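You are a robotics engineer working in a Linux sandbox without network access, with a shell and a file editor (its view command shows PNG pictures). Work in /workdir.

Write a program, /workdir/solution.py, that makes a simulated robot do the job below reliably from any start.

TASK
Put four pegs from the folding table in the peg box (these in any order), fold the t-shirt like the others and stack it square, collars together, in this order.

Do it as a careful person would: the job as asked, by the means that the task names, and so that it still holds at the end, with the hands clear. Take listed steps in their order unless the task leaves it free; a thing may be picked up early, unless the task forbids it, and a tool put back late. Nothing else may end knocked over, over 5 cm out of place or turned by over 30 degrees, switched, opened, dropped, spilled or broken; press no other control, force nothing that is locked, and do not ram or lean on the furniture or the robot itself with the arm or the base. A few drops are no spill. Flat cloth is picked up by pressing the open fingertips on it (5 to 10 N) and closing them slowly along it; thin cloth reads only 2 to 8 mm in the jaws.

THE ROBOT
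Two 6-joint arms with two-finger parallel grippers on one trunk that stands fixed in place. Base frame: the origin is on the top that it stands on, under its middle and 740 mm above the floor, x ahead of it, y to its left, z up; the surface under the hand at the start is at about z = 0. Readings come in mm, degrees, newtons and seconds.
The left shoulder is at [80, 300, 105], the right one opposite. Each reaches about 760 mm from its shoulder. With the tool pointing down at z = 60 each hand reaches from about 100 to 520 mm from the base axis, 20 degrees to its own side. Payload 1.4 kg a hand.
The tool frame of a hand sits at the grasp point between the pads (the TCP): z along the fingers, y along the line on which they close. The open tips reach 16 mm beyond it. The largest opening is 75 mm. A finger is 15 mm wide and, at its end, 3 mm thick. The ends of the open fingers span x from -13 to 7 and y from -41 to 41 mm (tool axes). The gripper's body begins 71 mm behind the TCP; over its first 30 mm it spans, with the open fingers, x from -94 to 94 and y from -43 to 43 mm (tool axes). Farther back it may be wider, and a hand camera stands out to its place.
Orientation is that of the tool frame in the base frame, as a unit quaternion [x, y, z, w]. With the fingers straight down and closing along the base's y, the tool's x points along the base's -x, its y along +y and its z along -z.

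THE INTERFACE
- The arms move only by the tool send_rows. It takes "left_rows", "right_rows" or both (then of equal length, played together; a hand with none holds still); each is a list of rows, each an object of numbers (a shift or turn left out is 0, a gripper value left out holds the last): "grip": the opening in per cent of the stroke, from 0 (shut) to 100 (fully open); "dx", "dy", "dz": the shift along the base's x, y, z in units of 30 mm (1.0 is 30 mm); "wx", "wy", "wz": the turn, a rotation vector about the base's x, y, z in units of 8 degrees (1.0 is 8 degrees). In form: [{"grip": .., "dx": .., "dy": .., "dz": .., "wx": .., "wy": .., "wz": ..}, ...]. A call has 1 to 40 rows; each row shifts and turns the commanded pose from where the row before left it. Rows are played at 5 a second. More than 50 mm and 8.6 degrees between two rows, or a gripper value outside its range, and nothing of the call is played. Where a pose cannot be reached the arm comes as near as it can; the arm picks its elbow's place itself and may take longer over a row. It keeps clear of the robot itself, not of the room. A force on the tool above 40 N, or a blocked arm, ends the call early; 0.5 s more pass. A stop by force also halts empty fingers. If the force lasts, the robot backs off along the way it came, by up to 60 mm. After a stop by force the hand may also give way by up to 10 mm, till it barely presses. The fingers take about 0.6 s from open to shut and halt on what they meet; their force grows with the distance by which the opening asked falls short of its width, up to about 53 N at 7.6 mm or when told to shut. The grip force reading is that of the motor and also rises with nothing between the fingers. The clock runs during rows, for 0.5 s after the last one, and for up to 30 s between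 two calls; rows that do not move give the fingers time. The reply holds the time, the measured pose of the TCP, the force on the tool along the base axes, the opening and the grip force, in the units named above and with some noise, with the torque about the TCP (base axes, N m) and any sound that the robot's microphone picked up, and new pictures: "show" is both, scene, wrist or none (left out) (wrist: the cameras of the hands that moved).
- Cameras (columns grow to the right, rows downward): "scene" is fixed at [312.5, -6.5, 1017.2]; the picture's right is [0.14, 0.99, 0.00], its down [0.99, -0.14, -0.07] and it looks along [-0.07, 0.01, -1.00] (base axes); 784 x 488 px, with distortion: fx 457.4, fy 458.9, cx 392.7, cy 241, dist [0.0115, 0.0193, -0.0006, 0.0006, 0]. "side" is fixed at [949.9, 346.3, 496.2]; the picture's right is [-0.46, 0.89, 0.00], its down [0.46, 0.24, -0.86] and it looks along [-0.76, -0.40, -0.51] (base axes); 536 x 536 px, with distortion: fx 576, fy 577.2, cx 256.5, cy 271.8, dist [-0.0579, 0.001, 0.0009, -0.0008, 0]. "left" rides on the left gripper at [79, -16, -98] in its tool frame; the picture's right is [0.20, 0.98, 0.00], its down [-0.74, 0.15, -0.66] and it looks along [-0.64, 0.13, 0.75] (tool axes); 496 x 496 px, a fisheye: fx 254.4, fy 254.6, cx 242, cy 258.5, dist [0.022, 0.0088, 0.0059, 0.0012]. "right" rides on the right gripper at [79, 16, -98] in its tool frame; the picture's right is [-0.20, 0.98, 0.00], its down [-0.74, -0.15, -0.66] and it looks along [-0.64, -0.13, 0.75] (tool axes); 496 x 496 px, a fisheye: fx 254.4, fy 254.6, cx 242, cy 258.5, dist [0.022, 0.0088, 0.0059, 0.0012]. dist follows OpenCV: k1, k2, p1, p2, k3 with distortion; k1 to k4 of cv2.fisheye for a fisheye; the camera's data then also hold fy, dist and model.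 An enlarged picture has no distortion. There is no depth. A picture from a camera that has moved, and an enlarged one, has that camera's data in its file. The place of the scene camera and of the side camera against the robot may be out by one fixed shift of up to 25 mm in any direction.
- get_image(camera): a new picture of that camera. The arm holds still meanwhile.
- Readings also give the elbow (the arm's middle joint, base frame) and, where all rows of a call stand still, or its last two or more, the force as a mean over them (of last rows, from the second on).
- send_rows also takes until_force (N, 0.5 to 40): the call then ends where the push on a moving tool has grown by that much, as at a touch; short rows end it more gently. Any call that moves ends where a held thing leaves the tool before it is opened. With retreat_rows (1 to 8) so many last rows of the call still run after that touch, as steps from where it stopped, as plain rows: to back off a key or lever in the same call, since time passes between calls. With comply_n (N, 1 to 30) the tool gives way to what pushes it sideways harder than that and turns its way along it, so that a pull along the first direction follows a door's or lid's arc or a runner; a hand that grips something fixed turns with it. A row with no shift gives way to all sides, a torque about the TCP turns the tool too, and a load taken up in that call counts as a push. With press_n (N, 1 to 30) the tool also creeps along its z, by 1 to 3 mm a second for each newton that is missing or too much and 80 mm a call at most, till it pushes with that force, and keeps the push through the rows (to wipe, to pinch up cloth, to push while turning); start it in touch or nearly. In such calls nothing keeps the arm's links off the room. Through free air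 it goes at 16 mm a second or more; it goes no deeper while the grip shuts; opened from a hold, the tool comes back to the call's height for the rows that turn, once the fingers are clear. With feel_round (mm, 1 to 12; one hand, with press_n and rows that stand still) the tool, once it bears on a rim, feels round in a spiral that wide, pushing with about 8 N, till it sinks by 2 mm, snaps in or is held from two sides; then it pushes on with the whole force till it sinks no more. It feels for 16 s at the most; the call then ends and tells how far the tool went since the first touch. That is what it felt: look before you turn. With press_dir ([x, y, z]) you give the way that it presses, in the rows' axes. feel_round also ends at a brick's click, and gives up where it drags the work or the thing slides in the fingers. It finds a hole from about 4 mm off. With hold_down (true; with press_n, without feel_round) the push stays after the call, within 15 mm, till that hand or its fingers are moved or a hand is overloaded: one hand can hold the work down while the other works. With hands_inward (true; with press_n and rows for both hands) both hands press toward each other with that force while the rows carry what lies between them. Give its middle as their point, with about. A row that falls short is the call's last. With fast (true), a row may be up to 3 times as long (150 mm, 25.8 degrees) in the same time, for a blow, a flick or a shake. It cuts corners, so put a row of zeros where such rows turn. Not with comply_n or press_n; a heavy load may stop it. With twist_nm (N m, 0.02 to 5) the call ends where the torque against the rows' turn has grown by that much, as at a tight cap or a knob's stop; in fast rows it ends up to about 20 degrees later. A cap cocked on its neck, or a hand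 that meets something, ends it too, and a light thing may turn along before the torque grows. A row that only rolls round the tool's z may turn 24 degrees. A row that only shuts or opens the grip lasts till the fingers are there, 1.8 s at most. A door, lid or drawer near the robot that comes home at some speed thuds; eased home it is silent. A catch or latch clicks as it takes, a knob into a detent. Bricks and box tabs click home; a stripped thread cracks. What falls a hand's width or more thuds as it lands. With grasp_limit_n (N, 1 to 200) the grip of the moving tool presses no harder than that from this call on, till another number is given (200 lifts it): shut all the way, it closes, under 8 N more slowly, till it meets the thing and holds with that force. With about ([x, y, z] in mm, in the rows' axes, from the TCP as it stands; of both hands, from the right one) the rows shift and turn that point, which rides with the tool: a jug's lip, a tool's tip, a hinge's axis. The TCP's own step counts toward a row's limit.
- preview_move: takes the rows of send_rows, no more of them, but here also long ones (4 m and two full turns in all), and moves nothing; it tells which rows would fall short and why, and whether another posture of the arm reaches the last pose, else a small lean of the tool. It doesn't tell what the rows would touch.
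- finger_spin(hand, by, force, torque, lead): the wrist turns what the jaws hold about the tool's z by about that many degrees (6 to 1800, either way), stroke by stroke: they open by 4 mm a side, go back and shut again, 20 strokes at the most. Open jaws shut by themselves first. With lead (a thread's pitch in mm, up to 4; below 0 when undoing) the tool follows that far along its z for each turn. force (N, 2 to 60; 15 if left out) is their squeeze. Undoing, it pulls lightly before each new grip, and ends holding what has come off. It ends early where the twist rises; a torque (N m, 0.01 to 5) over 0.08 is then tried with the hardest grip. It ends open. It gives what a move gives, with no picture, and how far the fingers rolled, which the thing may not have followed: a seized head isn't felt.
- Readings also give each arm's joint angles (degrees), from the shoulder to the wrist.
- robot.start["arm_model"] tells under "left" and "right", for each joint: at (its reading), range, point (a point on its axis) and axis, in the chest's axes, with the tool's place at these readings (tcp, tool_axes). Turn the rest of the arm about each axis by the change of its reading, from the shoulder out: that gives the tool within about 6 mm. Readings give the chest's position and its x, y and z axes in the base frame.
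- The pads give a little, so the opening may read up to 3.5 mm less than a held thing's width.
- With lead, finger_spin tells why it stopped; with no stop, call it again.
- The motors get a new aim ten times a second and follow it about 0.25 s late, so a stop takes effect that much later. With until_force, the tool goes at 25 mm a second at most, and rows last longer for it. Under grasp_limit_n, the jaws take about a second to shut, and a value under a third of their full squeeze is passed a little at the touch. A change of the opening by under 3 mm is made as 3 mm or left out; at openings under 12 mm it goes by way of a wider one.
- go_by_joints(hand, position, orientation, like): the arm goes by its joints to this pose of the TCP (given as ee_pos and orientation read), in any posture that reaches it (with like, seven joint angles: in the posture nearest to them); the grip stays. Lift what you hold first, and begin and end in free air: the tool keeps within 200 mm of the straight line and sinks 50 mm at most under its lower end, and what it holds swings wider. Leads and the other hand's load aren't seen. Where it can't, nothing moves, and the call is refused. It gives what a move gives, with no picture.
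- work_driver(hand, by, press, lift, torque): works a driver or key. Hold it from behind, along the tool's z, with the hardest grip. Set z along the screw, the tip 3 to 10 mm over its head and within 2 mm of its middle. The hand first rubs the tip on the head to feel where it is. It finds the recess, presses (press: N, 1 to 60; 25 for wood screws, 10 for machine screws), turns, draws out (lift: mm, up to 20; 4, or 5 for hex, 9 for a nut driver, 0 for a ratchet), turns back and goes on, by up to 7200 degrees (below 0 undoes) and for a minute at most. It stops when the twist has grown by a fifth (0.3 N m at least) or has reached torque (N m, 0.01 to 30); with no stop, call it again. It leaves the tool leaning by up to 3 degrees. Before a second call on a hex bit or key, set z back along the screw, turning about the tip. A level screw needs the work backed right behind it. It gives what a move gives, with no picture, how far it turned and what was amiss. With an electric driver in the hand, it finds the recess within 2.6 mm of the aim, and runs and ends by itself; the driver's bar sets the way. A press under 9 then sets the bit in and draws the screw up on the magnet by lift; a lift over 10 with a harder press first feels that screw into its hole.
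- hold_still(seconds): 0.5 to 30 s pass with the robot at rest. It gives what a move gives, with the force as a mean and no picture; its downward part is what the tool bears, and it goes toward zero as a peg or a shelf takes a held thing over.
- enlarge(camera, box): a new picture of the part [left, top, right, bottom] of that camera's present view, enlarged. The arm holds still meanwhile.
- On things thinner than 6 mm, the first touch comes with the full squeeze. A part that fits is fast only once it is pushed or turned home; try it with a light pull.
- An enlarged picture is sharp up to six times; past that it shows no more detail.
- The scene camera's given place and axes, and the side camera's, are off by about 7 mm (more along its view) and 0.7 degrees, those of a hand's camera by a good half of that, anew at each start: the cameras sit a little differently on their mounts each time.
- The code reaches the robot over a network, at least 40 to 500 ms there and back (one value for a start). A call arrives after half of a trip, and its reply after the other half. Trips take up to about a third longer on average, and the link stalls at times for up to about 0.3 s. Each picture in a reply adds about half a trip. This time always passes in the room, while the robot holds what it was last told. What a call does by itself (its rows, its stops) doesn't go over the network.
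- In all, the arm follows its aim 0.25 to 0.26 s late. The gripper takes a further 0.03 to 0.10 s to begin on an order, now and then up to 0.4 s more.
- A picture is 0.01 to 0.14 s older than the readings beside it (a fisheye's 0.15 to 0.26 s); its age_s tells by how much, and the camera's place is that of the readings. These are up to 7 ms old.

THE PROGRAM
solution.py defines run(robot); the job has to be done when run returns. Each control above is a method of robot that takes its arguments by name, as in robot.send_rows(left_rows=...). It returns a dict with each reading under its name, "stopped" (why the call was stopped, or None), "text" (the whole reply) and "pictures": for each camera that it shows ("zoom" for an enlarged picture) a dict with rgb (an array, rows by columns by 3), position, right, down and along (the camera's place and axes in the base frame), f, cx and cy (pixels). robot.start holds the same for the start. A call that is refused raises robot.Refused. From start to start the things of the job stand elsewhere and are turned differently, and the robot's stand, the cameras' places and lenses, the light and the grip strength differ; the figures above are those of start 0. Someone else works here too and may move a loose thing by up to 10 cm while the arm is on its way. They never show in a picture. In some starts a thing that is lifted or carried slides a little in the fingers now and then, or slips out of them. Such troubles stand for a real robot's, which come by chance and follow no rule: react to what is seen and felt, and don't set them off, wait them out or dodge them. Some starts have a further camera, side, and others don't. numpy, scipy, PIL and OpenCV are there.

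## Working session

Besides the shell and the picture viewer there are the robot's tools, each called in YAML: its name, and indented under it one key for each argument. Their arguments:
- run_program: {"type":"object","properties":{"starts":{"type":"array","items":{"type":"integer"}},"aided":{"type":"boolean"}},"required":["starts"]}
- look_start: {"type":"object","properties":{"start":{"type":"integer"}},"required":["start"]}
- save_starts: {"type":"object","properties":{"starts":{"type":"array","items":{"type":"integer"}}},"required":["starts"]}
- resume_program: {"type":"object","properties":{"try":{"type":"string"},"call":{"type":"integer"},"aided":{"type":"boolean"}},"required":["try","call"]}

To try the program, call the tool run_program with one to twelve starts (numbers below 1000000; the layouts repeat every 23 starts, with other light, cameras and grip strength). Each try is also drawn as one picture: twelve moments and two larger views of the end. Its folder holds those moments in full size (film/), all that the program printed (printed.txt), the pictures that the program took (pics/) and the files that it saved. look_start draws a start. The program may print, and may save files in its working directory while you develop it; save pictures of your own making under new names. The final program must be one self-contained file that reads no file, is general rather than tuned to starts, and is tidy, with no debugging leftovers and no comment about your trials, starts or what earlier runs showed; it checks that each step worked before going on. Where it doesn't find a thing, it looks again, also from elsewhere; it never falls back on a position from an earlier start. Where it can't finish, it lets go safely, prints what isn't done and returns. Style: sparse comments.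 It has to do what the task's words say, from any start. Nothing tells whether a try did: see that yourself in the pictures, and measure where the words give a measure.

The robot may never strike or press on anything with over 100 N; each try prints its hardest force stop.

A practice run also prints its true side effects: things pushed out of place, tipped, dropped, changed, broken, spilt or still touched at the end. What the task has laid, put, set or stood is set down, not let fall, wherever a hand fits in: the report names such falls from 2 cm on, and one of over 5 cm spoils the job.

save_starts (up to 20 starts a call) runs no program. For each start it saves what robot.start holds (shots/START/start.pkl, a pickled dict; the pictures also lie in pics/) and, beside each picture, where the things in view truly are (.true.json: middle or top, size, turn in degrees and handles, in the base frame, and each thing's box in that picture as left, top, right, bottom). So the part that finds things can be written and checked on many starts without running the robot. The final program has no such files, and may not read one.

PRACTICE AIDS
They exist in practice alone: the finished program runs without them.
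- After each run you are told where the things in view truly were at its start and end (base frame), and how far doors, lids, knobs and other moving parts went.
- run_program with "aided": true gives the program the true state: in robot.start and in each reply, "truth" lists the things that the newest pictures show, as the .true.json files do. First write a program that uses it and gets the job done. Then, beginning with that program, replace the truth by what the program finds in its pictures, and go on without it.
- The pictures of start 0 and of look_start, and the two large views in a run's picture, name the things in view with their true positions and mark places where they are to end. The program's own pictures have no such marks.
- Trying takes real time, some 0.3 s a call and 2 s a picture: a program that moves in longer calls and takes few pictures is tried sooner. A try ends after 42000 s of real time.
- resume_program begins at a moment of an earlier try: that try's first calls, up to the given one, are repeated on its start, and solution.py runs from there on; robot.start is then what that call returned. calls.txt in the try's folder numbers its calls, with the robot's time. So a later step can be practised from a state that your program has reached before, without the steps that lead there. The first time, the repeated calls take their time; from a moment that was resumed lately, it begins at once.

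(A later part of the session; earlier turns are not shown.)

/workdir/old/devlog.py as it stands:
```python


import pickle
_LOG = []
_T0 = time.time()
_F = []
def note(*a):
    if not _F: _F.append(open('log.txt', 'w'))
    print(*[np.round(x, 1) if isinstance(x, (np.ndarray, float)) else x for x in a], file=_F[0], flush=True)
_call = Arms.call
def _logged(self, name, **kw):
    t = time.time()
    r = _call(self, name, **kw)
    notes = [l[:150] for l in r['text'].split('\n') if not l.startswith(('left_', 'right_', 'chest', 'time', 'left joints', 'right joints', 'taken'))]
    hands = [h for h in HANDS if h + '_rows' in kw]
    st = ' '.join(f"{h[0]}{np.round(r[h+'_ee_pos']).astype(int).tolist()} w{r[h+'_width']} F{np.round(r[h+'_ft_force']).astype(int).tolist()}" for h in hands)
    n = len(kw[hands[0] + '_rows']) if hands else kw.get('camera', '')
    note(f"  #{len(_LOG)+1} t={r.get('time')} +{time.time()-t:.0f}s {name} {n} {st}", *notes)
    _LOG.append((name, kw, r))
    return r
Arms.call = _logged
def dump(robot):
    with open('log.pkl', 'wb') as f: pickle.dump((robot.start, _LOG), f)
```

```bash
cd /workdir && cat src/h_fold.py src/i_pile.py src/j_stack.py src/exp7.py src/devlog.py
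```

```text
def closing_way(w, toward):
    """The level direction in which the jaws close, on the side of a given direction."""
    line = unit(attitude(w)[:2, 1])
    return line * math.copysign(1, line @ toward)


class Folder(Cloth):
    """Folds the spread shirt like those on the pile and stacks it."""

    def turn_over(self, options, line, insides, thickness):
        """Carries a flap across a fold line, given as a frame that heads the way the flap goes."""
        def creep(grips):
            return {h: (JAW / 2 - 2) * closing_way(w, insides[h]) for h, w in grips.items()}

        def arcs(grips):
            paths = {}
            for hand, w in grips.items():
                s, u = line.of(w[:2] + creep(grips)[hand])
                paths[hand] = [waypoint(line(s * math.cos(a) - thickness * a / math.pi, u),
                                        w[2] + (14 - 0.62 * s) * math.sin(a) + (thickness + 4) * a / math.pi, w[3], w[4:])
                               for a in np.radians((30, 65, 100, 135, 160, 180))]
                end = self.rig.arms[hand].within(paths[hand][-1])
                paths[hand][-1] = raised(end, thickness + 4 + tip_drop(end, 26))
            return paths

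        grips = self.choose(options, arcs)
        if grips is None:
            raise Spoilt('the flap is out of reach')
        paths = arcs(grips)
        self.pinch(grips, creep(grips))
        self.carry(paths, [130, 190, 190, 190, 150, 90], rest=1)
        note('turned', {h: self.rig.pos(h) - p[-1][:3] for h, p in paths.items()})  # dev
        self.let_go(paths, {h: 9 * closing_way(w, line.axes[0]) for h, w in grips.items()})

    def fold_side(self, mask, hem, hand, half_width):
        side, rim = SIDE[hand], outline(mask)
        s, u = hem.of(rim).T * [[1], [side]]
        sleeve = rim[np.argmax(np.where(s > 230, u - 0.15 * np.abs(s - 320), -999))]
        into = inward(mask, sleeve)
        corner = hem.of(rim[np.argmax(u - s)])
        across, inset = hem.head - 90 * side, 17 + 4 * self.misses
        options = {hand: self.pinches(hand, sleeve + (inset + 2) * into, across, 0.6),
                   OTHER[hand]: self.pinches(OTHER[hand], hem(corner + (18, -inset * side)), across, 0.6)}
        insides = {hand: into, OTHER[hand]: way(hem.head - 60 * side)}
        self.turn_over(options, Frame(hem(0, side * half_width), across), insides, 6)

    def end_pinches(self, mask, strip, end):
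        """Pinches for both corners of the far (end 1) or near (end -1) end of a strip; the hands lean apart."""
        s, u = strip.of(outline(mask)).T * [[end], [1]]
        middle, options = np.mean(np.percentile(u[s > s.max() - 130], (3, 97))), {}
        for hand in HANDS:
            offset, options[hand] = middle + 64 * SIDE[hand], []
            p = strip(end * (s[np.abs(u - offset) < 8].max() - 16 - 4 * self.misses), offset)
            for turn, lean, tilt in itertools.product(range(0, 61, 10), range(18, 39, 5), (0, 5, 10)):
                yaw = strip.head - (90 - turn) * SIDE[hand]
                w = waypoint(p, 0, yaw, lean * way(yaw) + tilt * way(yaw + 90 * SIDE[hand]))
                w[2] = tip_drop(w, JAW)
                if self.rig.arms[hand].margin(w) > 4:
                    options[hand].append((0.5 * turn + 0.6 * abs(lean - 27) + 2.5 * tilt, w))
            options[hand].sort(key=lambda option: option[0])
        return options

    def fold_end(self, mask, strip, end, line):
        across = Frame(strip(line, 0), strip.head + 90 * (1 + end))
        self.turn_over(self.end_pinches(mask, strip, end), across, dict.fromkeys(HANDS, across.axes[0]), 12)

    def fold_sides(self):
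        _, _, length, width = self.bench.pile
        mask, hem = self.spread()
        self.fold_side(mask, hem, 'left', width / 2 + 4)
        mask = self.see()
        hem = register(mask, hem, (-200, 60))
        s, u = hem.of(outline(mask)).T
        edge = np.median(u[(s > 40) & (s < 340) & (u > 0)])
        note('left folded', hem.origin, hem.head, edge, u.max())  # dev
        self.fold_side(mask, hem, 'right', width / 2 + 4 - np.clip(edge - width / 2, -12, 12) / 2)
        mask = self.see()
        centre, yaw, long, wide = measure_packet(mask)
        note('strip', centre, yaw, long, wide)  # dev
        yaw = hem.head + wrap(yaw - hem.head, 180)
        return mask, Frame(centre - long / 2 * way(yaw), yaw), long


GRIPPER = np.array([(x, y, z) for x in (-94, -40, 15) for y in (-43, 43) for z in (-71, -101)]
                   + [(x, y, z) for x in (-20, 9) for y in (-12, 12) for z in (-25, -45)], float)
CAMERA = np.array([79.0, -16, -98]) + 17 * np.vstack([np.eye(3), -np.eye(3)])


def fingertip(p, yaw, lean):
    """The waypoint that has the fingertips at p, low against the pile's bottom shirt."""
    w = waypoint(p, 0, yaw, lean)
    w[:3] = at(p, 11) - 13 * attitude(w)[:, 2]
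    return w


class Pile:
    """The pile of folded shirts, which is slid into reach of both hands and back. Its frame heads for the fold."""

    def __init__(self, bench):
        self.bench, self.rig = bench, bench.rig
        centre, collar, self.length, self.width = bench.pile
        self.home = self.frame = Frame(centre, wrap(collar + 180))
        self.top = PILE_TOP
        self.cloth = np.zeros(GRID.shape[:2], bool)

    def views(self):
        yield self.bench.look()
        for radius in (150, 200):
            view = self.rig.peek(self.frame.origin, radius)
            if view is not None:
                yield view

    def locate(self, before=None):
        for view in self.views():
            mask = pile_mask(view, self.bench.table)[0]
            if self.top > PILE_TOP:
                mask = shirt_mask(view, self.bench.table, PILE_TOP + 6)
            if mask.sum() > 6000 and (grown(mask, 6) & ~view.plan(PILE_TOP)[1]).sum() < 60:
                centre, yaw, length, width = measure_packet(mask)
                note('pile at', centre, yaw, length, width, self.frame)  # dev
                if dist((length, width), (self.length, self.width)) < 45:
                    guess = min((self.frame, before or self.frame), key=lambda frame: dist(frame.origin, centre)).head
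                    self.frame = Frame(centre, guess + wrap(yaw - guess, 90 if self.top > PILE_TOP else 180))
                    return

    def clearance(self, hand, w, frame):
        """How far the gripper's body stays off the table, the cloth on it and the pile."""
        points = w[:3] + np.vstack([GRIPPER, CAMERA * (1, SIDE[hand], 1)]) @ attitude(w).T
        beside = (np.abs(frame.of(points[:, :2])) - (self.length / 2 + 5, self.width / 2 + 5)).max(1)
        i, j = cell_of(points).astype(int).T
        return min((points[:, 2] - 20 * self.cloth[i, j]).min(), np.maximum(beside, points[:, 2] - self.top).min())

    def pusher(self, hand, contacts, frames):
        """(cost, path) of the ways to lead both fingertips through contacts, which head the way of the push."""
        arm, found = self.rig.arms[hand], []
        leans = sorted((abs(lean - 15) + 2.5 * abs(tilt), lean, tilt) for lean in range(-25, 46, 5) for tilt in (0, 6, -6, 12, -12))
        for yaw in arm.yaws(contacts[0].origin, contacts[0].head + 90):
            path = []
            for contact, frame in zip(contacts, frames):
                ways = ((cost, fingertip(contact.origin, yaw + contact.head - contacts[0].head, (lean, tilt) @ contact.axes))
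                        for cost, lean, tilt in leans)
                path.append(next(((cost, w) for cost, w in ways if arm.margin(w) > 3.5 and self.clearance(hand, w, frame) > -6), None))
            if None not in path:
                found.append((max(cost for cost, _ in path), hand, [w for _, w in path]))
        return found

    def push(self, direction, length, turn):
        """Pushes the pile along one of its axes, as far as one hand can."""
        rig, start = self.rig, self.frame
        back = (self.width if direction % 180 else self.length) / 2 + 7
        for share in (1, 0.75, 0.5, 0.3):
            frames = [Frame(start.origin + k * length * way(start.head + direction + k * turn / 2), start.head + k * turn)
                      for k in share * np.array([0, 0, 0.33, 0.67, 1, 1])]
            contacts = [Frame(f.origin - (back + gap) * way(f.head + direction), f.head + direction)
                        for f, gap in zip(frames, (26, 0, 0, 0, 0, 20))]
            for _, hand, path in sorted((o for h in HANDS for o in self.pusher(h, contacts, frames)), key=lambda o: o[0]):
                if rig.can_follow({hand: [raised(path[0], 110)] + path}):
                    note('push', hand, direction, length, turn, share, path[1], path[-2])  # dev
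                    rig.park([OTHER[hand]])
                    rig.travel({hand: raised(path[0], 110)}, opening=60)
                    if rig.move({hand: [raised(path[0], path[0][2] + 25)] + path}, speed=[150, 60, 70, 110, 110, 110, 110]):
                        self.frame = frames[-1]
                    rig.move({hand: rig.here(hand, 150)})
                    return True
        return False

    def clamp(self, hand, frames, gaps):
        """The path of one shut hand at its end of the pile, at gaps from it."""
        arm, found = self.rig.arms[hand], []
        end = SIDE[hand] * math.copysign(1, frames[0].axes[0][1])
        across = -45 * math.copysign(1, frames[0].axes[1][0])

        def best(frame, gap, roll):
            p = frame(end * (self.length / 2 + 9 + gap), across)
            az, options = arm.radial(p), []
            for swing in (0, 20, 40, 55):
                toward = az + np.clip(wrap(frame.head + 90 * (1 + end) - az), -swing, swing)
                ways = (fingertip(p, toward + roll, lean * way(toward)) for lean in range(22, 75, 4))
                w = next((w for w in ways if arm.margin(w) > 3.5), None)
                if w is not None:
                    options.append((min(self.clearance(hand, w, frame), 12) + 0.02 * swing, w))
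            return max(options, key=lambda option: option[0], default=(-99, None))

        for roll in range(-90, 91, 30):
            path = [best(frame, gap, roll) for frame, gap in zip(frames, gaps)]
            found.append((min(score for score, _ in path) - 0.01 * abs(roll), [w for _, w in path]))
        return [path for score, path in sorted(found, key=lambda option: -option[0]) if score > -12]

    def squeeze(self, goal):
        """Takes the pile between both hands and slides it to a frame."""
        rig, start = self.rig, self.frame
        frames = [Frame(start.origin + k * (goal.origin - start.origin), start.head + k * (goal.head - start.head))
                  for k in (0, 0, 0.25, 0.5, 0.75, 1, 1)]
        for both in itertools.product(*(self.clamp(h, frames, (26, -14, -14, -14, -14, -14, 22))[:3] for h in HANDS)):
            paths = dict(zip(HANDS, both))
            if rig.can_follow({h: [raised(p[0], 110)] + p for h, p in paths.items()}):
                note('squeeze', start, goal, {h: (p[1], p[-2]) for h, p in paths.items()})  # dev
                rig.travel({h: raised(p[0], 110) for h, p in paths.items()}, opening=0)
                rig.move({h: [raised(p[0], p[0][2] + 25), p[0]] for h, p in paths.items()}, speed=[150, 60], rest=1)
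                lift = {h: np.r_[0, 0, np.clip(p[0][2] - rig.pos(h)[2], -8, 8), 0, 0, 0] for h, p in paths.items()}
                paths = {h: [w + lift[h] for w in p] for h, p in paths.items()}
                rig.move({h: p[1] for h, p in paths.items()}, speed=60, rest=1)
                note('lag', lift, {h: rig.pos(h) - rig.aim[h][:3] for h in HANDS})  # dev
                if rig.move({h: p[2:] for h, p in paths.items()}, speed=100):
                    self.frame = goal
                rig.move({h: rig.here(h, 150) for h in HANDS})
                return True
        return False

    def slide(self, goal, slack, order=(0, 1)):
        """Returns whether the pile has come within slack of a frame."""
        for _ in range(6):
            before = self.frame
            offset, turn = before.of(goal.origin), wrap(goal.head - before.head)
            if np.linalg.norm(offset) < slack and abs(turn) < 12:
                return True
            if abs(wrap(self.home.head, 180)) > 45 and (abs(turn) > 12 or goal.origin[0] < self.frame.origin[0] - slack):
                worked = self.squeeze(goal)
            else:
                axis = next((a for a in order if abs(offset[a]) > 0.6 * slack), np.argmax(np.abs(offset)))
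                length = abs(offset[axis])
                worked = self.push(90 * axis + 180 * (offset[axis] < 0), length, np.clip(turn, -0.12 * length, 0.12 * length))
            if not worked:
                return False
            self.locate(before)
        return False


class Stacker(Folder):
    """Brings the folded shirt onto the pile."""

    def __init__(self, bench):
        super().__init__(bench)
        self.pile = Pile(bench)

    def packet(self, mask, head):
        """Frame in the middle of the folded shirt, heading for the fold, with its length and width."""
        yaw = head + wrap(measure_packet(mask)[1] - head, 90)
        low, high = np.percentile(Frame((0, 0), yaw).of(GRID[mask]), (0.3, 99.7), axis=0)
        return Frame(Frame((0, 0), yaw)((low + high) / 2), yaw), *(high - low + CELL)

    def course(self, grips, packet, long, goal, top, hang):
        """The hands' paths from the pinch to the packet's place at a goal frame."""
        def station(frame, s, z):
            shifted = frame(s - long / 2 + 16, 0), frame.head
            return {h: raised(moved(w, (packet.origin, packet.head), shifted), z) for h, w in grips.items()}

        end = long / 2 - 30
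        if hang:
            stations = [(packet, end + 5, 55), (packet, end + 20, 170), (packet, end + 20, long + 55), (goal, -long / 2 - 20, long + top + 15),
                        (goal, -long / 2 - 15, long + top - 25), (goal, -10, top + 105), (goal, end - 25, top + 45), (goal, end, top + 25)]
        else:
            stations = [(packet, end + 10, 50), (goal, -long / 2 - 25, top + 40), (goal, -40, top + 36), (goal, end, top + 27)]
        return {h: [station(*s)[h] for s in stations] for h in grips}

    def landing(self, options, packet, long, wide):
        """The nearest pose of the pile at which both hands can lay the packet on it."""
        pile, start = self.pile, self.pile.frame
        if abs(wrap(start.head, 180)) < 45:
            frames = [Frame(start(0, -shift * math.copysign(1, start.origin[1])), start.head) for shift in range(0, 400, 15)]
        else:
            frames = [Frame((x, y), head) for x in range(460, 620, 20) for y in range(-140, 100, 20) for head in range(-70, -20, 10)]
        room = depth_in(self.bench.table & ~pile.cloth)
        grips = {hand: options[hand][0][1] for hand in HANDS}
        for frame in sorted(frames, key=lambda f: dist(f.origin, start.origin) + 2 * abs(f.head - start.head)):
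            corners = rectangle(frame.origin, frame.head, pile.length, pile.width)
            paths = self.course(grips, packet, long, frame, PILE_TOP, True)
            if sample(room, along(np.vstack([corners, corners[:1]]))).min() > 30 \
                    and all(self.rig.arms[h].span(w) < 665 and self.rig.arms[h].fitted(w) is not None for h, p in paths.items() for w in p) \
                    and self.rig.can_follow(paths):
                return frame
        raise Failed('the pile cannot be brought into reach')

    def transfer(self, options, packet, long, goal, top, hang):
        grips = self.choose(options, lambda g: self.course(g, packet, long, goal, top, hang))
        if grips is None:
            raise Spoilt('the pile is out of reach')
        paths = self.course(grips, packet, long, goal, top, hang)
        self.pinch(grips, {h: 14 * closing_way(w, -packet.axes[0]) for h, w in grips.items()})
        if hang:
            self.carry({h: p[:4] for h, p in paths.items()}, [130, 200, 220, 200])
            self.rig.call('get_image', camera='side' if 'side' in self.rig.robot.start['pictures'] else 'scene')  # dev
            self.carry({h: p[4:] for h, p in paths.items()}, [120, 170, 150, 90], rest=1)
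        else:
            self.carry(paths, [100, 130, 130, 120], rest=1)
        note('laid', {h: self.rig.pos(h) - p[-1][:3] for h, p in paths.items()})  # dev
        self.let_go(grips, {h: 9 * closing_way(self.rig.aim[h], goal.axes[0]) for h in grips})

def truth_now(rig):
    T={}
    for e in _LOG[::-1]:
        if e[0] in('get_image','enlarge'):
            for t in e[2].get('truth') or []: T.setdefault(t['name'],t)
            break
    return T
def record(c,tag,p=None,radius=150):
    rig=c.rig
    if p is not None: rig.peek(np.array(p,float),radius)
    T=truth_now(rig)
    note('TRUTH',tag,_N[0],[(n[:10],t['centre'],t.get('size'),t.get('yaw')) for n,t in T.items() if 'shirt' in n])
def single(c,mask,pk,long):
    s,u=pk.of(outline(mask)).T; p=pk(s[np.abs(u)<8].max()-16,0); G=c.pile.frame
    hand='left' if G.origin[1]>100 else 'right'
    return {hand:[(k,w) for k,w in c.pinches(hand,p,pk.head,1.0) if abs(w[3]+G.head-pk.head-c.rig.arms[hand].radial(G.origin))<112]}
def run(robot):
    T0=time.time()
    try:
        rig=Rig(robot); B=Bench(rig); B.survey()
        try: B.stow_pegs(); B.clear_box()
        except Failed as e: note('FAILED',e); print(e)
        c=Stacker(B); P=c.pile; short=P.home.origin[0]>620
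        key=min(VARIANTS,key=lambda k:dist(k,P.home.origin)); var=VARIANTS[key]; note('VARIANT',var,time.time()-T0)
        c.front_up=lambda hem:(record(c,'open',hem(360,0),70),False)[1]
        see=c.see
        def timed():
            if time.time()-T0>2.0*3600: raise Failed('time')
            return see()
        c.see=timed
        try:
            for attempt in range(2):
                try:
                    mask,strip,long=c.fold_sides(); record(c,'strip',strip(300,0),150)
                    c.fold_end(mask,strip,1,long-P.length); break
                except Spoilt as e: note('SPOILT',e)
            else: raise Failed('folds')
            c.see=see; mask=c.see(); pk,long,wide=c.packet(mask,strip.head); note('packet',pk,long,wide,time.time()-T0); record(c,'packet',pk.origin)
            P.cloth=grown(mask,10); P.locate()
            if var=='one': opts=single(c,mask,pk,long)
            else:
                opts=c.end_pinches(mask,pk,1)
                goal=c.landing(opts,pk,long,wide) if var=='H' else Frame(pk(long/2,0)+150*way((pk.head+P.frame.head)/2)+(0,20),P.frame.head) if not short else Frame(pk(long/2,0)+175*way(-20),-40)
                note('landing',goal); note('slid',P.slide(goal,25),P.frame); record(c,'slid')
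            for attempt in range(2):
                try: c.transfer(opts,pk,long,P.frame,PILE_TOP,var!='D'); break
                except Spoilt as e:
                    note('SPOILT',e)
                    if not c.misses: break
            record(c,'stacked',P.frame.origin); P.top=62; P.cloth[:]=False; P.locate()
        except Failed as e:
            note('FAILED',e); print(e)
            if short: note('slid',P.slide(Frame((560,-40),-50),25),P.frame); record(c,'slid')
        if dist(P.frame.origin,P.home.origin)>30 or abs(P.frame.head-P.home.head)>12:
            if short: note('back1',P.slide(Frame(P.home(0,-90),P.home.head),30),P.frame)
            note('back',P.slide(P.home,25,(1,0)),P.frame); record(c,'back',P.frame.origin)
        B.restore_box(); B.look(); note('END',time.time()-T0)
    except Exception as e:
        import traceback; note(traceback.format_exc()); print(repr(e)[:100])
    finally: dump(robot)
VARIANTS={(452,347):'one',(358,371):'H',(491,451):'H',(424,407):'D',(416,447):'one',(460,422):'H',(363,375):'D',(314,374):'one',(681,-121):'H',(710,-77):'D',(691,-65):'one',(720,-133):'H'}


import pickle, time
_LOG = []
_F = []
def _fmt(x):
    if isinstance(x, np.ndarray): return np.round(x, 1).tolist()
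    if isinstance(x, (float, np.floating)): return round(float(x), 2)
    if isinstance(x, (list, tuple)): return [_fmt(y) for y in x]
    if isinstance(x, Frame): return _fmt([x.origin, x.head])
    if isinstance(x, dict): return {k: _fmt(y) for k, y in x.items()}
    return x
def note(*a):
    if not _F: _F.append(open('log.txt', 'w'))
    print(*(['mask'] if a[0] == 'mask' else [_fmt(x) for x in a]), file=_F[0], flush=True)
    if not str(a[0]).startswith('  #'): _LOG.append(('note', tuple(repr(x) if isinstance(x, (Exception, Frame)) else x for x in a), {}))
_call = Rig.call
_N = [0]
def _logged(self, name, **kw):
    t = time.time()
    r = _call(self, name, **kw)
    _N[0] += 1
    notes = [l[:170] for l in r['text'].split('\n') if not l.startswith(('left_', 'right_', 'chest', 'time', 'left joints', 'right joints', 'taken', 'stops so far'))]
    hands = [h for h in HANDS if h + '_rows' in kw and h + '_ee_pos' in r]
    st = ' '.join(f"{h[0]}{np.round(self.pos(h)).astype(int).tolist()} w{r[h+'_width']} F{np.round(r[h+'_ft_force']).astype(int).tolist()}" for h in hands)
    n = len(kw[hands[0] + '_rows']) if hands else kw.get('camera', '')
    note(f"  #{_N[0]} t={r.get('time')} +{time.time()-t:.0f}s {name} {n} {st}", *notes)
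    for x in r.get('truth') or []:
        if x['name'] == 'blue t-shirt' and name != 'preview_move' and r.get('pictures'): note('  # shirt', np.array(x['own_corners']).astype(int).tolist(), x['neck'], x['lies_open'])
    _LOG.append((name, kw, dict(r, call=_N[0], errors={h: self.arms[h].errors.copy() for h in HANDS}, scene_error=self.scene_error.copy(), aim={h: self.aim[h].copy() for h in HANDS},
                 reading={h: self.reading(h) for h in HANDS}, widths={h: self.width(h) for h in HANDS})))
    return r
Rig.call = _logged
def dump(robot):
    with open('log.pkl', 'wb') as f: pickle.dump((robot.start, _LOG), f)
```

```bash
cd /workdir && cat src/e_pegs.py src/d_things.py
```

```text
SURVEY_POSES = ((230, 100, -50), (420, 130, 30), (330, 240, -10), (330, -110, -100), (490, 110, -85), (210, -50, -45),
                (300, 40, -70), (380, 200, -60), (260, 160, -100))
PEG_SLOTS = ((23, 0, 7), (-23, 0, 7), (0, 0, 9), (0, 28, 23))
SEARCH_SPOTS = ((300, -200), (300, 200), (500, 0), (200, 0), (500, -350), (500, 350), (250, -450), (680, -100))


class Bench:
    """The table as the robot knows it: calibration, the pile, and the work with pegs and box."""

    def __init__(self, rig):
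        self.rig = rig
        self.limits = self.table = None
        self.pile = None
        self.box = self.box_home = None

    def look(self, region=None):
        self.rig.park()
        return self.rig.scene_view(region)

    def survey(self):
        """Relates both arms to the scene camera by the wood grain, then measures the pile."""
        rig = self.rig
        scene = self.look()
        self.mark_table([scene])
        reference, known = scene.grain()
        shots, glances = [], []
        for hand in HANDS:
            matched = 0
            for i, (x, y, yaw) in enumerate(SURVEY_POSES):
                if i >= 6 and matched >= 4:
                    break
                rig.travel({hand: waypoint((x, y * SIDE[hand]), 160, yaw * SIDE[hand])}, opening=0, rest=1)
                glances.append((hand, rig.reading(hand), rig.wrist_view(hand)))
                matches = match_grain(glances[-1][2], reference, known & self.table)
                note('grain', hand, i, None if matches is None else len(matches[0]))  # dev
                if matches is not None:
                    shots.append((*glances[-1], matches))
                    matched += 1
            rig.park()
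        rig.scene_error = adjust(scene, shots, rig.arms, rig.homes)
        note('calibration', rig.scene_error, rig.arms['left'].errors, rig.arms['right'].errors)  # dev
        for hand in HANDS:
            rig.sync(hand, rig.sent[hand])
        views = [scene.moved(rig.scene_error)] + [view.on_arm(rig.arms[h], *reading) for h, reading, view in glances]
        self.mark_table(views)
        self.measure_pile(views)

    def mark_table(self, views):
        self.limits = find_table(views)
        self.table = ((GRID > self.limits[0]) & (GRID < self.limits[1])).all(-1)
        note('table', self.limits.ravel())  # dev

    def measure_pile(self, views):
        masks = [pile_mask(view, self.table)[0] for view in views]
        spots = [GRID[m].mean(0) for m in sorted(masks, key=lambda m: abs(m.sum() - 10000))[:2] if m.sum() > 400]
        for spot in spots + [np.array(s, float) for s in SEARCH_SPOTS]:
            for radius in (150, 180, 210):
                view = self.rig.peek(spot, radius)
                if view is None:
                    break
                pile = find_pile(view, self.table)
                note('pile', spot, pile)  # dev
                if pile and dist(pile[0], spot) < 45 and 150 < pile[3] < pile[2] < 300:
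                    self.pile = pile
                    return
                mask = pile_mask(view, self.table)[0]
                if mask.sum() < 1500:
                    break
                spot = GRID[mask].mean(0)

    def search(self, finder):
        """What a finder makes of the scene picture or, failing that, of wrist pictures round the table."""
        found = finder(self.look())
        for spot in SEARCH_SPOTS:
            if found or not sample(self.table, np.array([spot], float))[0]:
                continue
            view = self.rig.peek(np.array(spot, float), 170)
            found = view and finder(view)
        return found

    def locate_box(self, guess=None):
        box = self.search(lambda view: find_box(view, self.table, guess))
        if not box:
            raise Failed('the peg box was not found')
        return box

    def loose_pegs(self, view, box):
        taken = filled(rectangle(*box, *BOX[:2])) | ~grown(self.table, -30)
        for arm in self.rig.arms.values():
            taken |= filled(rectangle(arm.base + (0, 130 * arm.side), 0, 130, 380))
        if self.pile:
            taken |= grown(filled(rectangle(*self.pile)), 12)
        return [peg for peg in find_pegs(view, self.table) if sample(taken, peg[0][None])[0] < 0.5]

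    def stow_pegs(self):
        stowed, tries, box = 0, [], None
        for _ in range(14):
            view = self.look()
            box = find_box(view, self.table, box) or self.locate_box()
            pegs = self.loose_pegs(view, box)
            note('pegs', stowed, box, pegs)  # dev
            if not pegs and stowed >= 4:
                return
            pegs = pegs or self.search(lambda v: self.loose_pegs(v, box))
            if not pegs:
                break
            peg = min(pegs, key=lambda p: dist(p[0], box[0]) + 500 * sum(dist(p[0], t) < 20 for t in tries))
            earlier = sum(dist(peg[0], t) < 20 for t in tries)
            tries.append(peg[0])
            stowed += self.stow(peg, box, PEG_SLOTS[min(stowed, 3)], view, earlier)
        if stowed < 4:
            raise Failed(f'only {stowed} of the four pegs are in the box')

    def grips(self, hand, p, closing, opening, height, tilts=(0,)):
        """(cost, waypoint) of the ways to stand the fingertips at a height over p, closing along a heading."""
        arm, found = self.rig.arms[hand], []
        for yaw, lean, tilt in itertools.product(arm.yaws(p, closing), range(-36, 37, 6), tilts):
            w = waypoint(p, 0, yaw, lean * way(yaw) + tilt * way(yaw + 90))
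            w[2] = height + tip_drop(w, opening)
            if arm.margin(w) > 4 and arm.margin(raised(w, w[2] + 25)) > 2:
                found.append((abs(lean) + 2.5 * abs(tilt) + 0.03 * abs(yaw - arm.radial(p)) + 0.01 * arm.span(p), w))
        return sorted(found, key=lambda option: option[0])

    def carried(self, hand, pick, start, goal, rise):
        """Waypoints that bring a thing, held at pick, from the pose start to the pose goal or its half turn."""
        arm, found = self.rig.arms[hand], []
        for turn in wrap(goal[1] - start[1], 180) + np.array([0, -180, 180]):
            w = raised(moved(pick, start, (goal[0], start[1] + turn)), pick[2] + rise)
            if abs(w[3] - arm.radial(w)) < 114 and arm.margin(w) > 4:
                found.append(w)
        return found

    def plan_peg(self, peg, goals, skip):
        """Hand, pick and place for the first of the goals that the arms can serve."""
        refused = set()
        for (goal, rise), shift in itertools.product(goals, (0, 24, -24)):
            picks = [(cost, hand, pick) for hand in HANDS for cost, pick in
                     self.grips(hand, peg[0] + shift * way(peg[1]), peg[1] + 90, 36, 2, (0, 7, -7, 14, -14))]
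            options = [(cost + 0.02 * abs(place[3] - pick[3]), hand, pick, place) for cost, hand, pick in picks
                       if (hand, *pick) not in refused for place in self.carried(hand, pick, peg, goal, rise)]
            options.sort(key=lambda option: option[0])
            for _, hand, pick, place in options[2 * skip:][:10]:
                inward = pick - np.r_[9 * unit(pick[:2] - self.rig.arms[hand].base), 4, 0, 0, 0]
                path = [raised(pick, 90), inward, pick, raised(pick, 90), raised(place, 90), place]
                if self.rig.can_follow({hand: path}):
                    return hand, pick, place, goal
                if not self.rig.can_follow({hand: path[:3]}):
                    refused.add((hand, *pick))
        return None

    def stow(self, peg, box, slot, view, skip):
        """Brings a peg into the box, or to a free spot that both hands reach. Returns whether it is in the box."""
        rig = self.rig

        def seat(box):
            return box[0] + slot[0] * way(box[1] + 90), box[1] + slot[1]

        _, red, blue, seen = tints(view, 0.0, self.table)
        taken = ~seen | (np.abs(red) > 0.2)
        for centre, yaw in find_pegs(view, self.table):
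            taken |= filled(rectangle(centre, yaw, 90, 30))
        room = ndimage.distance_transform_edt(~grown(grown(taken, -3), 3)) * CELL
        free = GRID.reshape(-1, 2)[np.argmax(np.minimum(room, 90) - 0.15 * np.linalg.norm(GRID - (280, 0), axis=-1))]
        goals = [(seat(box), slot[2])] + [((free, yaw), 1) for yaw in (0, 60, 120)]
        plan = self.plan_peg(peg, goals, skip) or self.plan_peg(peg, goals, 0)
        note('plan', plan)  # dev
        if plan is None:
            return False
        hand, pick, place, goal = plan
        to_box = goal is goals[0][0]
        rig.travel({hand: raised(pick, 85)}, opening=38, rest=1)
        others = [p[0] for p in find_pegs(view, self.table) if dist(p[0], peg[0]) > 5]
        close = [p[0] - peg[0] for p in find_pegs(rig.wrist_view(hand), self.table)
                 if dist(p[0], peg[0]) < 130 and all(dist(p[0], other) > 20 for other in others)]
        note('hover', close)  # dev
        if close and min(map(np.linalg.norm, close)) > 14 and not skip:
            return False
        rig.move({hand: raised(pick, 45)}, speed=150)
        rig.move({hand: raised(pick, pick[2] - 7)}, speed=45, rest=1)
        note('touch', rig.pos(hand) - pick[:3])  # dev
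        if rig.pos(hand)[2] > pick[2] + 9:
            rig.move({hand: raised(pick, 85)})
            return False
        rig.move({hand: raised(pick, rig.pos(hand)[2] + 1)}, speed=45)
        rig.jaws(hand, 0)
        if not 8 < rig.width(hand) < 24:
            rig.jaws(hand, 38)
            return False
        heap = grown(shirt_mask(view, self.table, 50.0), 60)
        way_over = np.array(rig.arms[hand].route(pick, place, 0))[:, :2]
        height = 145 if sample(heap, np.linspace(way_over[:-1], way_over[1:], 6)).any() else 85
        rig.move({hand: rig.arms[hand].route(pick, place, height) + [raised(place, 85)]}, rest=1)
        if to_box and rig.width(hand) > 8:
            now = find_box(rig.wrist_view(hand), self.table, box)
            note('box', now and (now[0] - box[0], wrap(now[1] - box[1], 180)))  # dev
            if now and (dist(now[0], box[0]) > 9 or abs(wrap(now[1] - box[1], 180)) > 8):
                box = self.locate_box()
                options = self.carried(hand, pick, peg, seat(box), slot[2])
                to_box = bool(options)
                place = options[0] if options else raised(pick, pick[2] + 1)
                rig.travel({hand: raised(place, 85)}, rest=1)
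        if rig.width(hand) < 8:
            return False
        rig.move({hand: raised(place, 62)}, speed=120)
        seated = rig.move({hand: place}, speed=50, rest=1)
        held, sunk = rig.width(hand), rig.pos(hand)[2] - place[2]
        note('place', seated, held, sunk)  # dev
        rig.jaws(hand, held + 7)
        rig.move({hand: rig.here(hand, 80)}, speed=150)
        return to_box and held > 8

    def plan_drag(self, stations):
        """Hand and waypoints that drag the box by a wall through poses (centre, yaw)."""
        box, options = self.box, []
        for hand, side in itertools.product(HANDS, (0, 90, 180, 270)):
            arm = self.rig.arms[hand]
            wall = box[0] + way(box[1] + side) * (BOX[side % 180 // 90] / 2 - 4)
            for cost, pick in self.grips(hand, wall, box[1] + side, 8, 24, (0, 6, -6)):
                path = [pick] + [moved(pick, box, station) for station in stations]
                if all(arm.margin(w) > 4 and abs(w[3] - arm.radial(w)) < 114 for w in path):
                    options.append((cost + 10 * (side % 180 > 0), hand, path))
        options.sort(key=lambda option: option[0])
        for _, hand, path in options[:20]:
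            if self.rig.can_follow({hand: [raised(path[0], 95)] + path + [raised(path[-1], 95)]}):
                return hand, path, stations[-1]
        return None

    def drag_box(self, hand, path, goal):
        rig = self.rig
        rig.park([OTHER[hand]])
        rig.travel({hand: raised(path[0], 95)}, opening=26, rest=1)
        now = find_box(rig.wrist_view(hand), self.table, self.box)
        note('box', now, self.box)  # dev
        if now and dist(now[0], self.box[0]) > 12:
            self.box = now
            return
        if rig.move({hand: [raised(path[0], 68), path[0]]}, speed=90, rest=1):
            rig.jaws(hand, 0, grasp_limit_n=25)
            if 2 < rig.width(hand) < 15 and rig.move({hand: path[1:]}, speed=130, rest=1):
                self.box = goal
            rig.jaws(hand, 22, grasp_limit_n=200)
        rig.move({hand: rig.here(hand, 95)}, speed=150, rest=1)
        self.box = find_box(rig.wrist_view(hand), self.table, self.box) or self.locate_box(self.box)

    def slide_box(self, goal):
        """Brings the box to a pose; near the trunk it goes straight in and out."""
        for _ in range(6):
            centre, yaw = self.box
            note('slide', self.box, goal)  # dev
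            if dist(centre, goal[0]) < 18 and abs(yaw - goal[1]) < 10:
                return
            leave = enter = []
            if dist(centre, goal[0]) > 45:
                leave = [(np.array([190.0, centre[1]]), yaw)] if centre[0] < 170 else []
                enter = [(goal[0] + (140, 0), goal[1])] if goal[0][0] < 100 else []
            halfway = np.array([280.0, (centre[1] + goal[0][1]) / 2]), (yaw + goal[1]) / 2
            plan = self.plan_drag(leave + enter + [goal]) or self.plan_drag(leave + [halfway])
            if plan is None:
                return
            self.drag_box(*plan)

    def clear_box(self):
        """Slides the box beside the trunk, to make room for the shirt."""
        self.box = self.box_home = self.locate_box()
        x = max(self.limits[0, 0], -45) + BOX[0] / 2 + 6
        for side in math.copysign(1, self.box[0][1]) * np.array([1, -1]):
            self.slide_box((np.array([x, 124 * side]), self.box[1] - wrap(self.box[1], 180)))
            if self.box[0][0] < 70:
                return
        raise Failed('the peg box could not be moved out of the way')

    def restore_box(self):
        if self.box_home:
            self.slide_box(self.box_home)
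            if dist(self.box[0], self.box_home[0]) > 40 or abs(self.box[1] - self.box_home[1]) > 25:
                raise Failed('the peg box is not back in its place')


BOX = (140.0, 100.0, 40.0)
PILE_TOP = 42.0


def tints(view, z, table=None):
    """Brightness, redness and blueness against the table's wood, and where they are known."""
    rgb, seen = view.plan(z)
    if table is not None:
        seen &= table
    r, g, b = cv2.split(np.log(rgb))
    shades = np.stack([g, r - g, b - g])
    wood = seen & (r > g + 0.1) & (g > b) & (np.abs(GRID - (330, 0)) < 330).all(-1)
    level = np.median(shades[:, wood], 1) if wood.sum() > 200 else (4.7, 0.35, -0.4)
    return (*(shades - np.reshape(level, (3, 1, 1))), seen)


def find_table(views):
    """The table top as [[x0, y0], [x1, y1]]; sides out of view are left open."""
    wood, seen = np.zeros((2, *GRID.shape[:2]), bool)
    for view in views:
        _, red, blue, shown = tints(view, 0.0)
        red, blue = (cv2.GaussianBlur(c, (0, 0), 1.5) for c in (red, blue))
        shown &= ~seen & (view.slant() < 1.6)
        wood |= shown & np.where(blue < -0.3, (red > 0.02) & (red < 0.3), (np.abs(red + 0.25 * blue) < 0.07) & (blue < 0.4))
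        seen |= shown
    limits = np.zeros((2, 2))
    for axis, strips in ((0, (-240, -80, 80, 240)), (1, (180, 300, 420, 540, 610))):
        bands = [seen & (np.abs(GRID[..., 1 - axis] - strip) < 35) for strip in strips]
        counts = np.array([band.sum(1 - axis) for band in bands])
        share = (np.array([(wood & band).sum(1 - axis) for band in bands]) / np.maximum(counts, 20)).max(0)
        share = np.where((counts > 20).sum(0) > 2, share - 0.6, 0.001)
        middle = int(cell_of((330, 0))[axis])
        limits[0, axis] = ORIGIN[axis] + CELL * (middle - np.argmax(np.cumsum(share[middle::-1])))
        limits[1, axis] = ORIGIN[axis] + CELL * (middle + np.argmax(np.cumsum(share[middle:])))
    return limits


def find_box(view, table, guess=None):
    """Centre and yaw of the green box, from its outline."""
    bright, red, blue, seen = tints(view, BOX[2] / 2, grown(table, 30))
    rgb = view.plan(BOX[2] / 2)[0]
    green = seen & (red < -0.3) & (rgb[..., 1] > 1.14 * rgb[..., 2]) & (rgb[..., 1] > 0.97 * rgb[..., 0])
    green = grown(grown(green, -2), 2)
    green &= largest(grown(green, 16), green)
    if green.sum() < 700:
        return None
    cells = np.argwhere(green)
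    hull = cv2.convexHull(place_of(cells).astype(np.float32))[:, 0]
    gain = np.where(filled(hull), 1.0, -1.0 * seen).astype(np.float32)
    rows = np.cumsum(gain, 1)

    def loss(x):
        corners = rectangle(x[:2], x[2], *BOX[:2]) - view.place[:2]
        scales = (view.place[2] - BOX[2] / 2) / (view.place[2] - np.array([0, BOX[2]]))
        outline = cv2.convexHull((view.place[:2] + np.vstack([corners * s for s in scales])).astype(np.float32), clockwise=True)[:, 0]
        ring = np.linspace(outline, np.roll(outline, -1, 0), 41).transpose(1, 0, 2)
        return float((sample(rows, (ring[:, 1:] + ring[:, :-1]) / 2 - (0, CELL / 2)) * np.diff(ring[..., 0])).sum()) * -1

    centre, _, yaw = cv2.minAreaRect(hull)
    starts = [np.r_[centre, yaw + turn] for turn in (0, 45, 90, 135)] + ([np.r_[guess[0], guess[1]]] if guess else [])
    fits = [optimize.minimize(loss, x, method='Nelder-Mead', options=dict(
        initial_simplex=np.vstack([x, x + 10 * np.eye(3)]), xatol=0.3, fatol=5)) for x in starts]
    best = min(fits, key=lambda fit: fit.fun).x
    return best[:2], best[2] if guess is None else guess[1] + wrap(best[2] - guess[1], 180)


def find_pegs(view, table):
    """(centre, yaw) of the pale bars of a peg's size."""
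    bright, red, blue, seen = tints(view, 13.0, table)
    smooth = cv2.GaussianBlur(bright, (0, 0), 0.7)
    ground = cv2.medianBlur(np.clip(128 + 80 * smooth, 0, 255).astype(np.uint8), 31)
    contrast = np.where(seen & (np.abs(red + 0.08) < 0.25) & (blue < 0.5), smooth - (ground - 128.0) / 80, 0)
    labels, count = ndimage.label(grown(grown(contrast > 0.14, 4), -4))
    bare = (np.abs(red) < 0.14) & (np.abs(blue) < 0.45) & (np.abs(bright) < 0.6)
    pegs = []
    for index, window in enumerate(ndimage.find_objects(labels), 1):
        blob = labels[window] == index
        if not 80 < blob.sum() < 900:
            continue
        peak = np.percentile(contrast[window][blob], 85)
        points = GRID[window][blob & (contrast[window] > 0.5 * peak)]
        if peak < 0.22 or len(points) < 50:
            continue
        axis = np.linalg.eigh(np.cov(points.T))[1][:, 1]
        frame = np.array([axis, (-axis[1], axis[0])])
        low, high = np.percentile(points @ frame.T, (0.5, 99.5), axis=0)
        centre = (low + high) / 2 @ frame
        ring = filled(rectangle(centre, heading(axis), 130, 70)) & ~filled(rectangle(centre, heading(axis), 100, 40)) & seen
        if 62 < (high - low)[0] < 98 and 7 < (high - low)[1] < 26 and bare[ring].sum() > 0.45 * ring.sum():
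            pegs.append((centre, heading(axis)))
    return pegs


def measure_packet(mask):
    """Centre, yaw, length and width of a folded shirt's outline."""
    points = GRID[mask]
    _, (a, b), yaw = cv2.minAreaRect(points.astype(np.float32))
    yaw += 0 if a > b else 90
    for _ in range(3):
        along, across = points @ way(yaw), points @ way(yaw + 90)
        stations = along.min() + np.ptp(along) * np.linspace(0.2, 0.8, 9)
        middles = [(c.max() + c.min()) / 2 for c in (across[np.abs(along - s) < 7] for s in stations)]
        yaw += math.degrees(np.polyfit(stations, middles, 1)[0])
    frame = np.array([way(yaw), way(yaw + 90)])
    low, high = np.percentile(points @ frame.T, (0.03, 99.97), axis=0)
    return (low + high) / 2 @ frame, yaw, *(high - low + CELL)


def pile_mask(view, table):
    bright, red, blue, seen = tints(view, PILE_TOP - 8)
    rgb = view.plan(PILE_TOP - 8)[0]
    warm = seen & (rgb[..., 0] > 1.03 * rgb[..., 1]) & (rgb[..., 1] > 1.15 * rgb[..., 2]) & (red > -0.36)
    yellow = np.where(warm, -red - 0.25 * np.maximum(blue, -0.45), 0).astype(np.float32)
    broad = cv2.GaussianBlur(yellow * table, (0, 0), 14)
    mask = (cv2.GaussianBlur(yellow, (0, 0), 0.8) > max(0.06, 0.45 * broad.max())) & grown(table, 40)
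    mask = grown(grown(ndimage.binary_fill_holes(grown(grown(mask, 4), -4)), -6), 6)
    return largest(mask, np.maximum(broad - 0.6 * broad.max(), 0)), bright, seen


def find_pile(view, table):
    """Centre, heading of the collar end, length and width of the pile's top shirt; None if it is cut off."""
    mask, bright, seen = pile_mask(view, table)
    if mask.sum() < 5000 or (grown(mask, 6) & ~seen).sum() > 60:
        return None
    centre, yaw, length, width = measure_packet(mask)
    notch = filled(cv2.convexHull(GRID[mask].astype(np.float32))[:, 0]) & ~mask
    relief = np.abs(cv2.GaussianBlur(bright, (0, 0), 1.5) - cv2.GaussianBlur(bright, (0, 0), 5)) * grown(mask, -22)
    ends = [filled(rectangle(centre + s * way(yaw) * (length / 2 - 45), yaw, 90, 110)) for s in (1, -1)]
    votes = sum((cue[ends[0]].sum() - cue[ends[1]].sum()) / (cue[ends[0] | ends[1]].sum() + floor) for cue, floor in ((notch, 60), (relief, 1)))
    return centre, yaw + (0 if votes > 0 else 180), length, width
```

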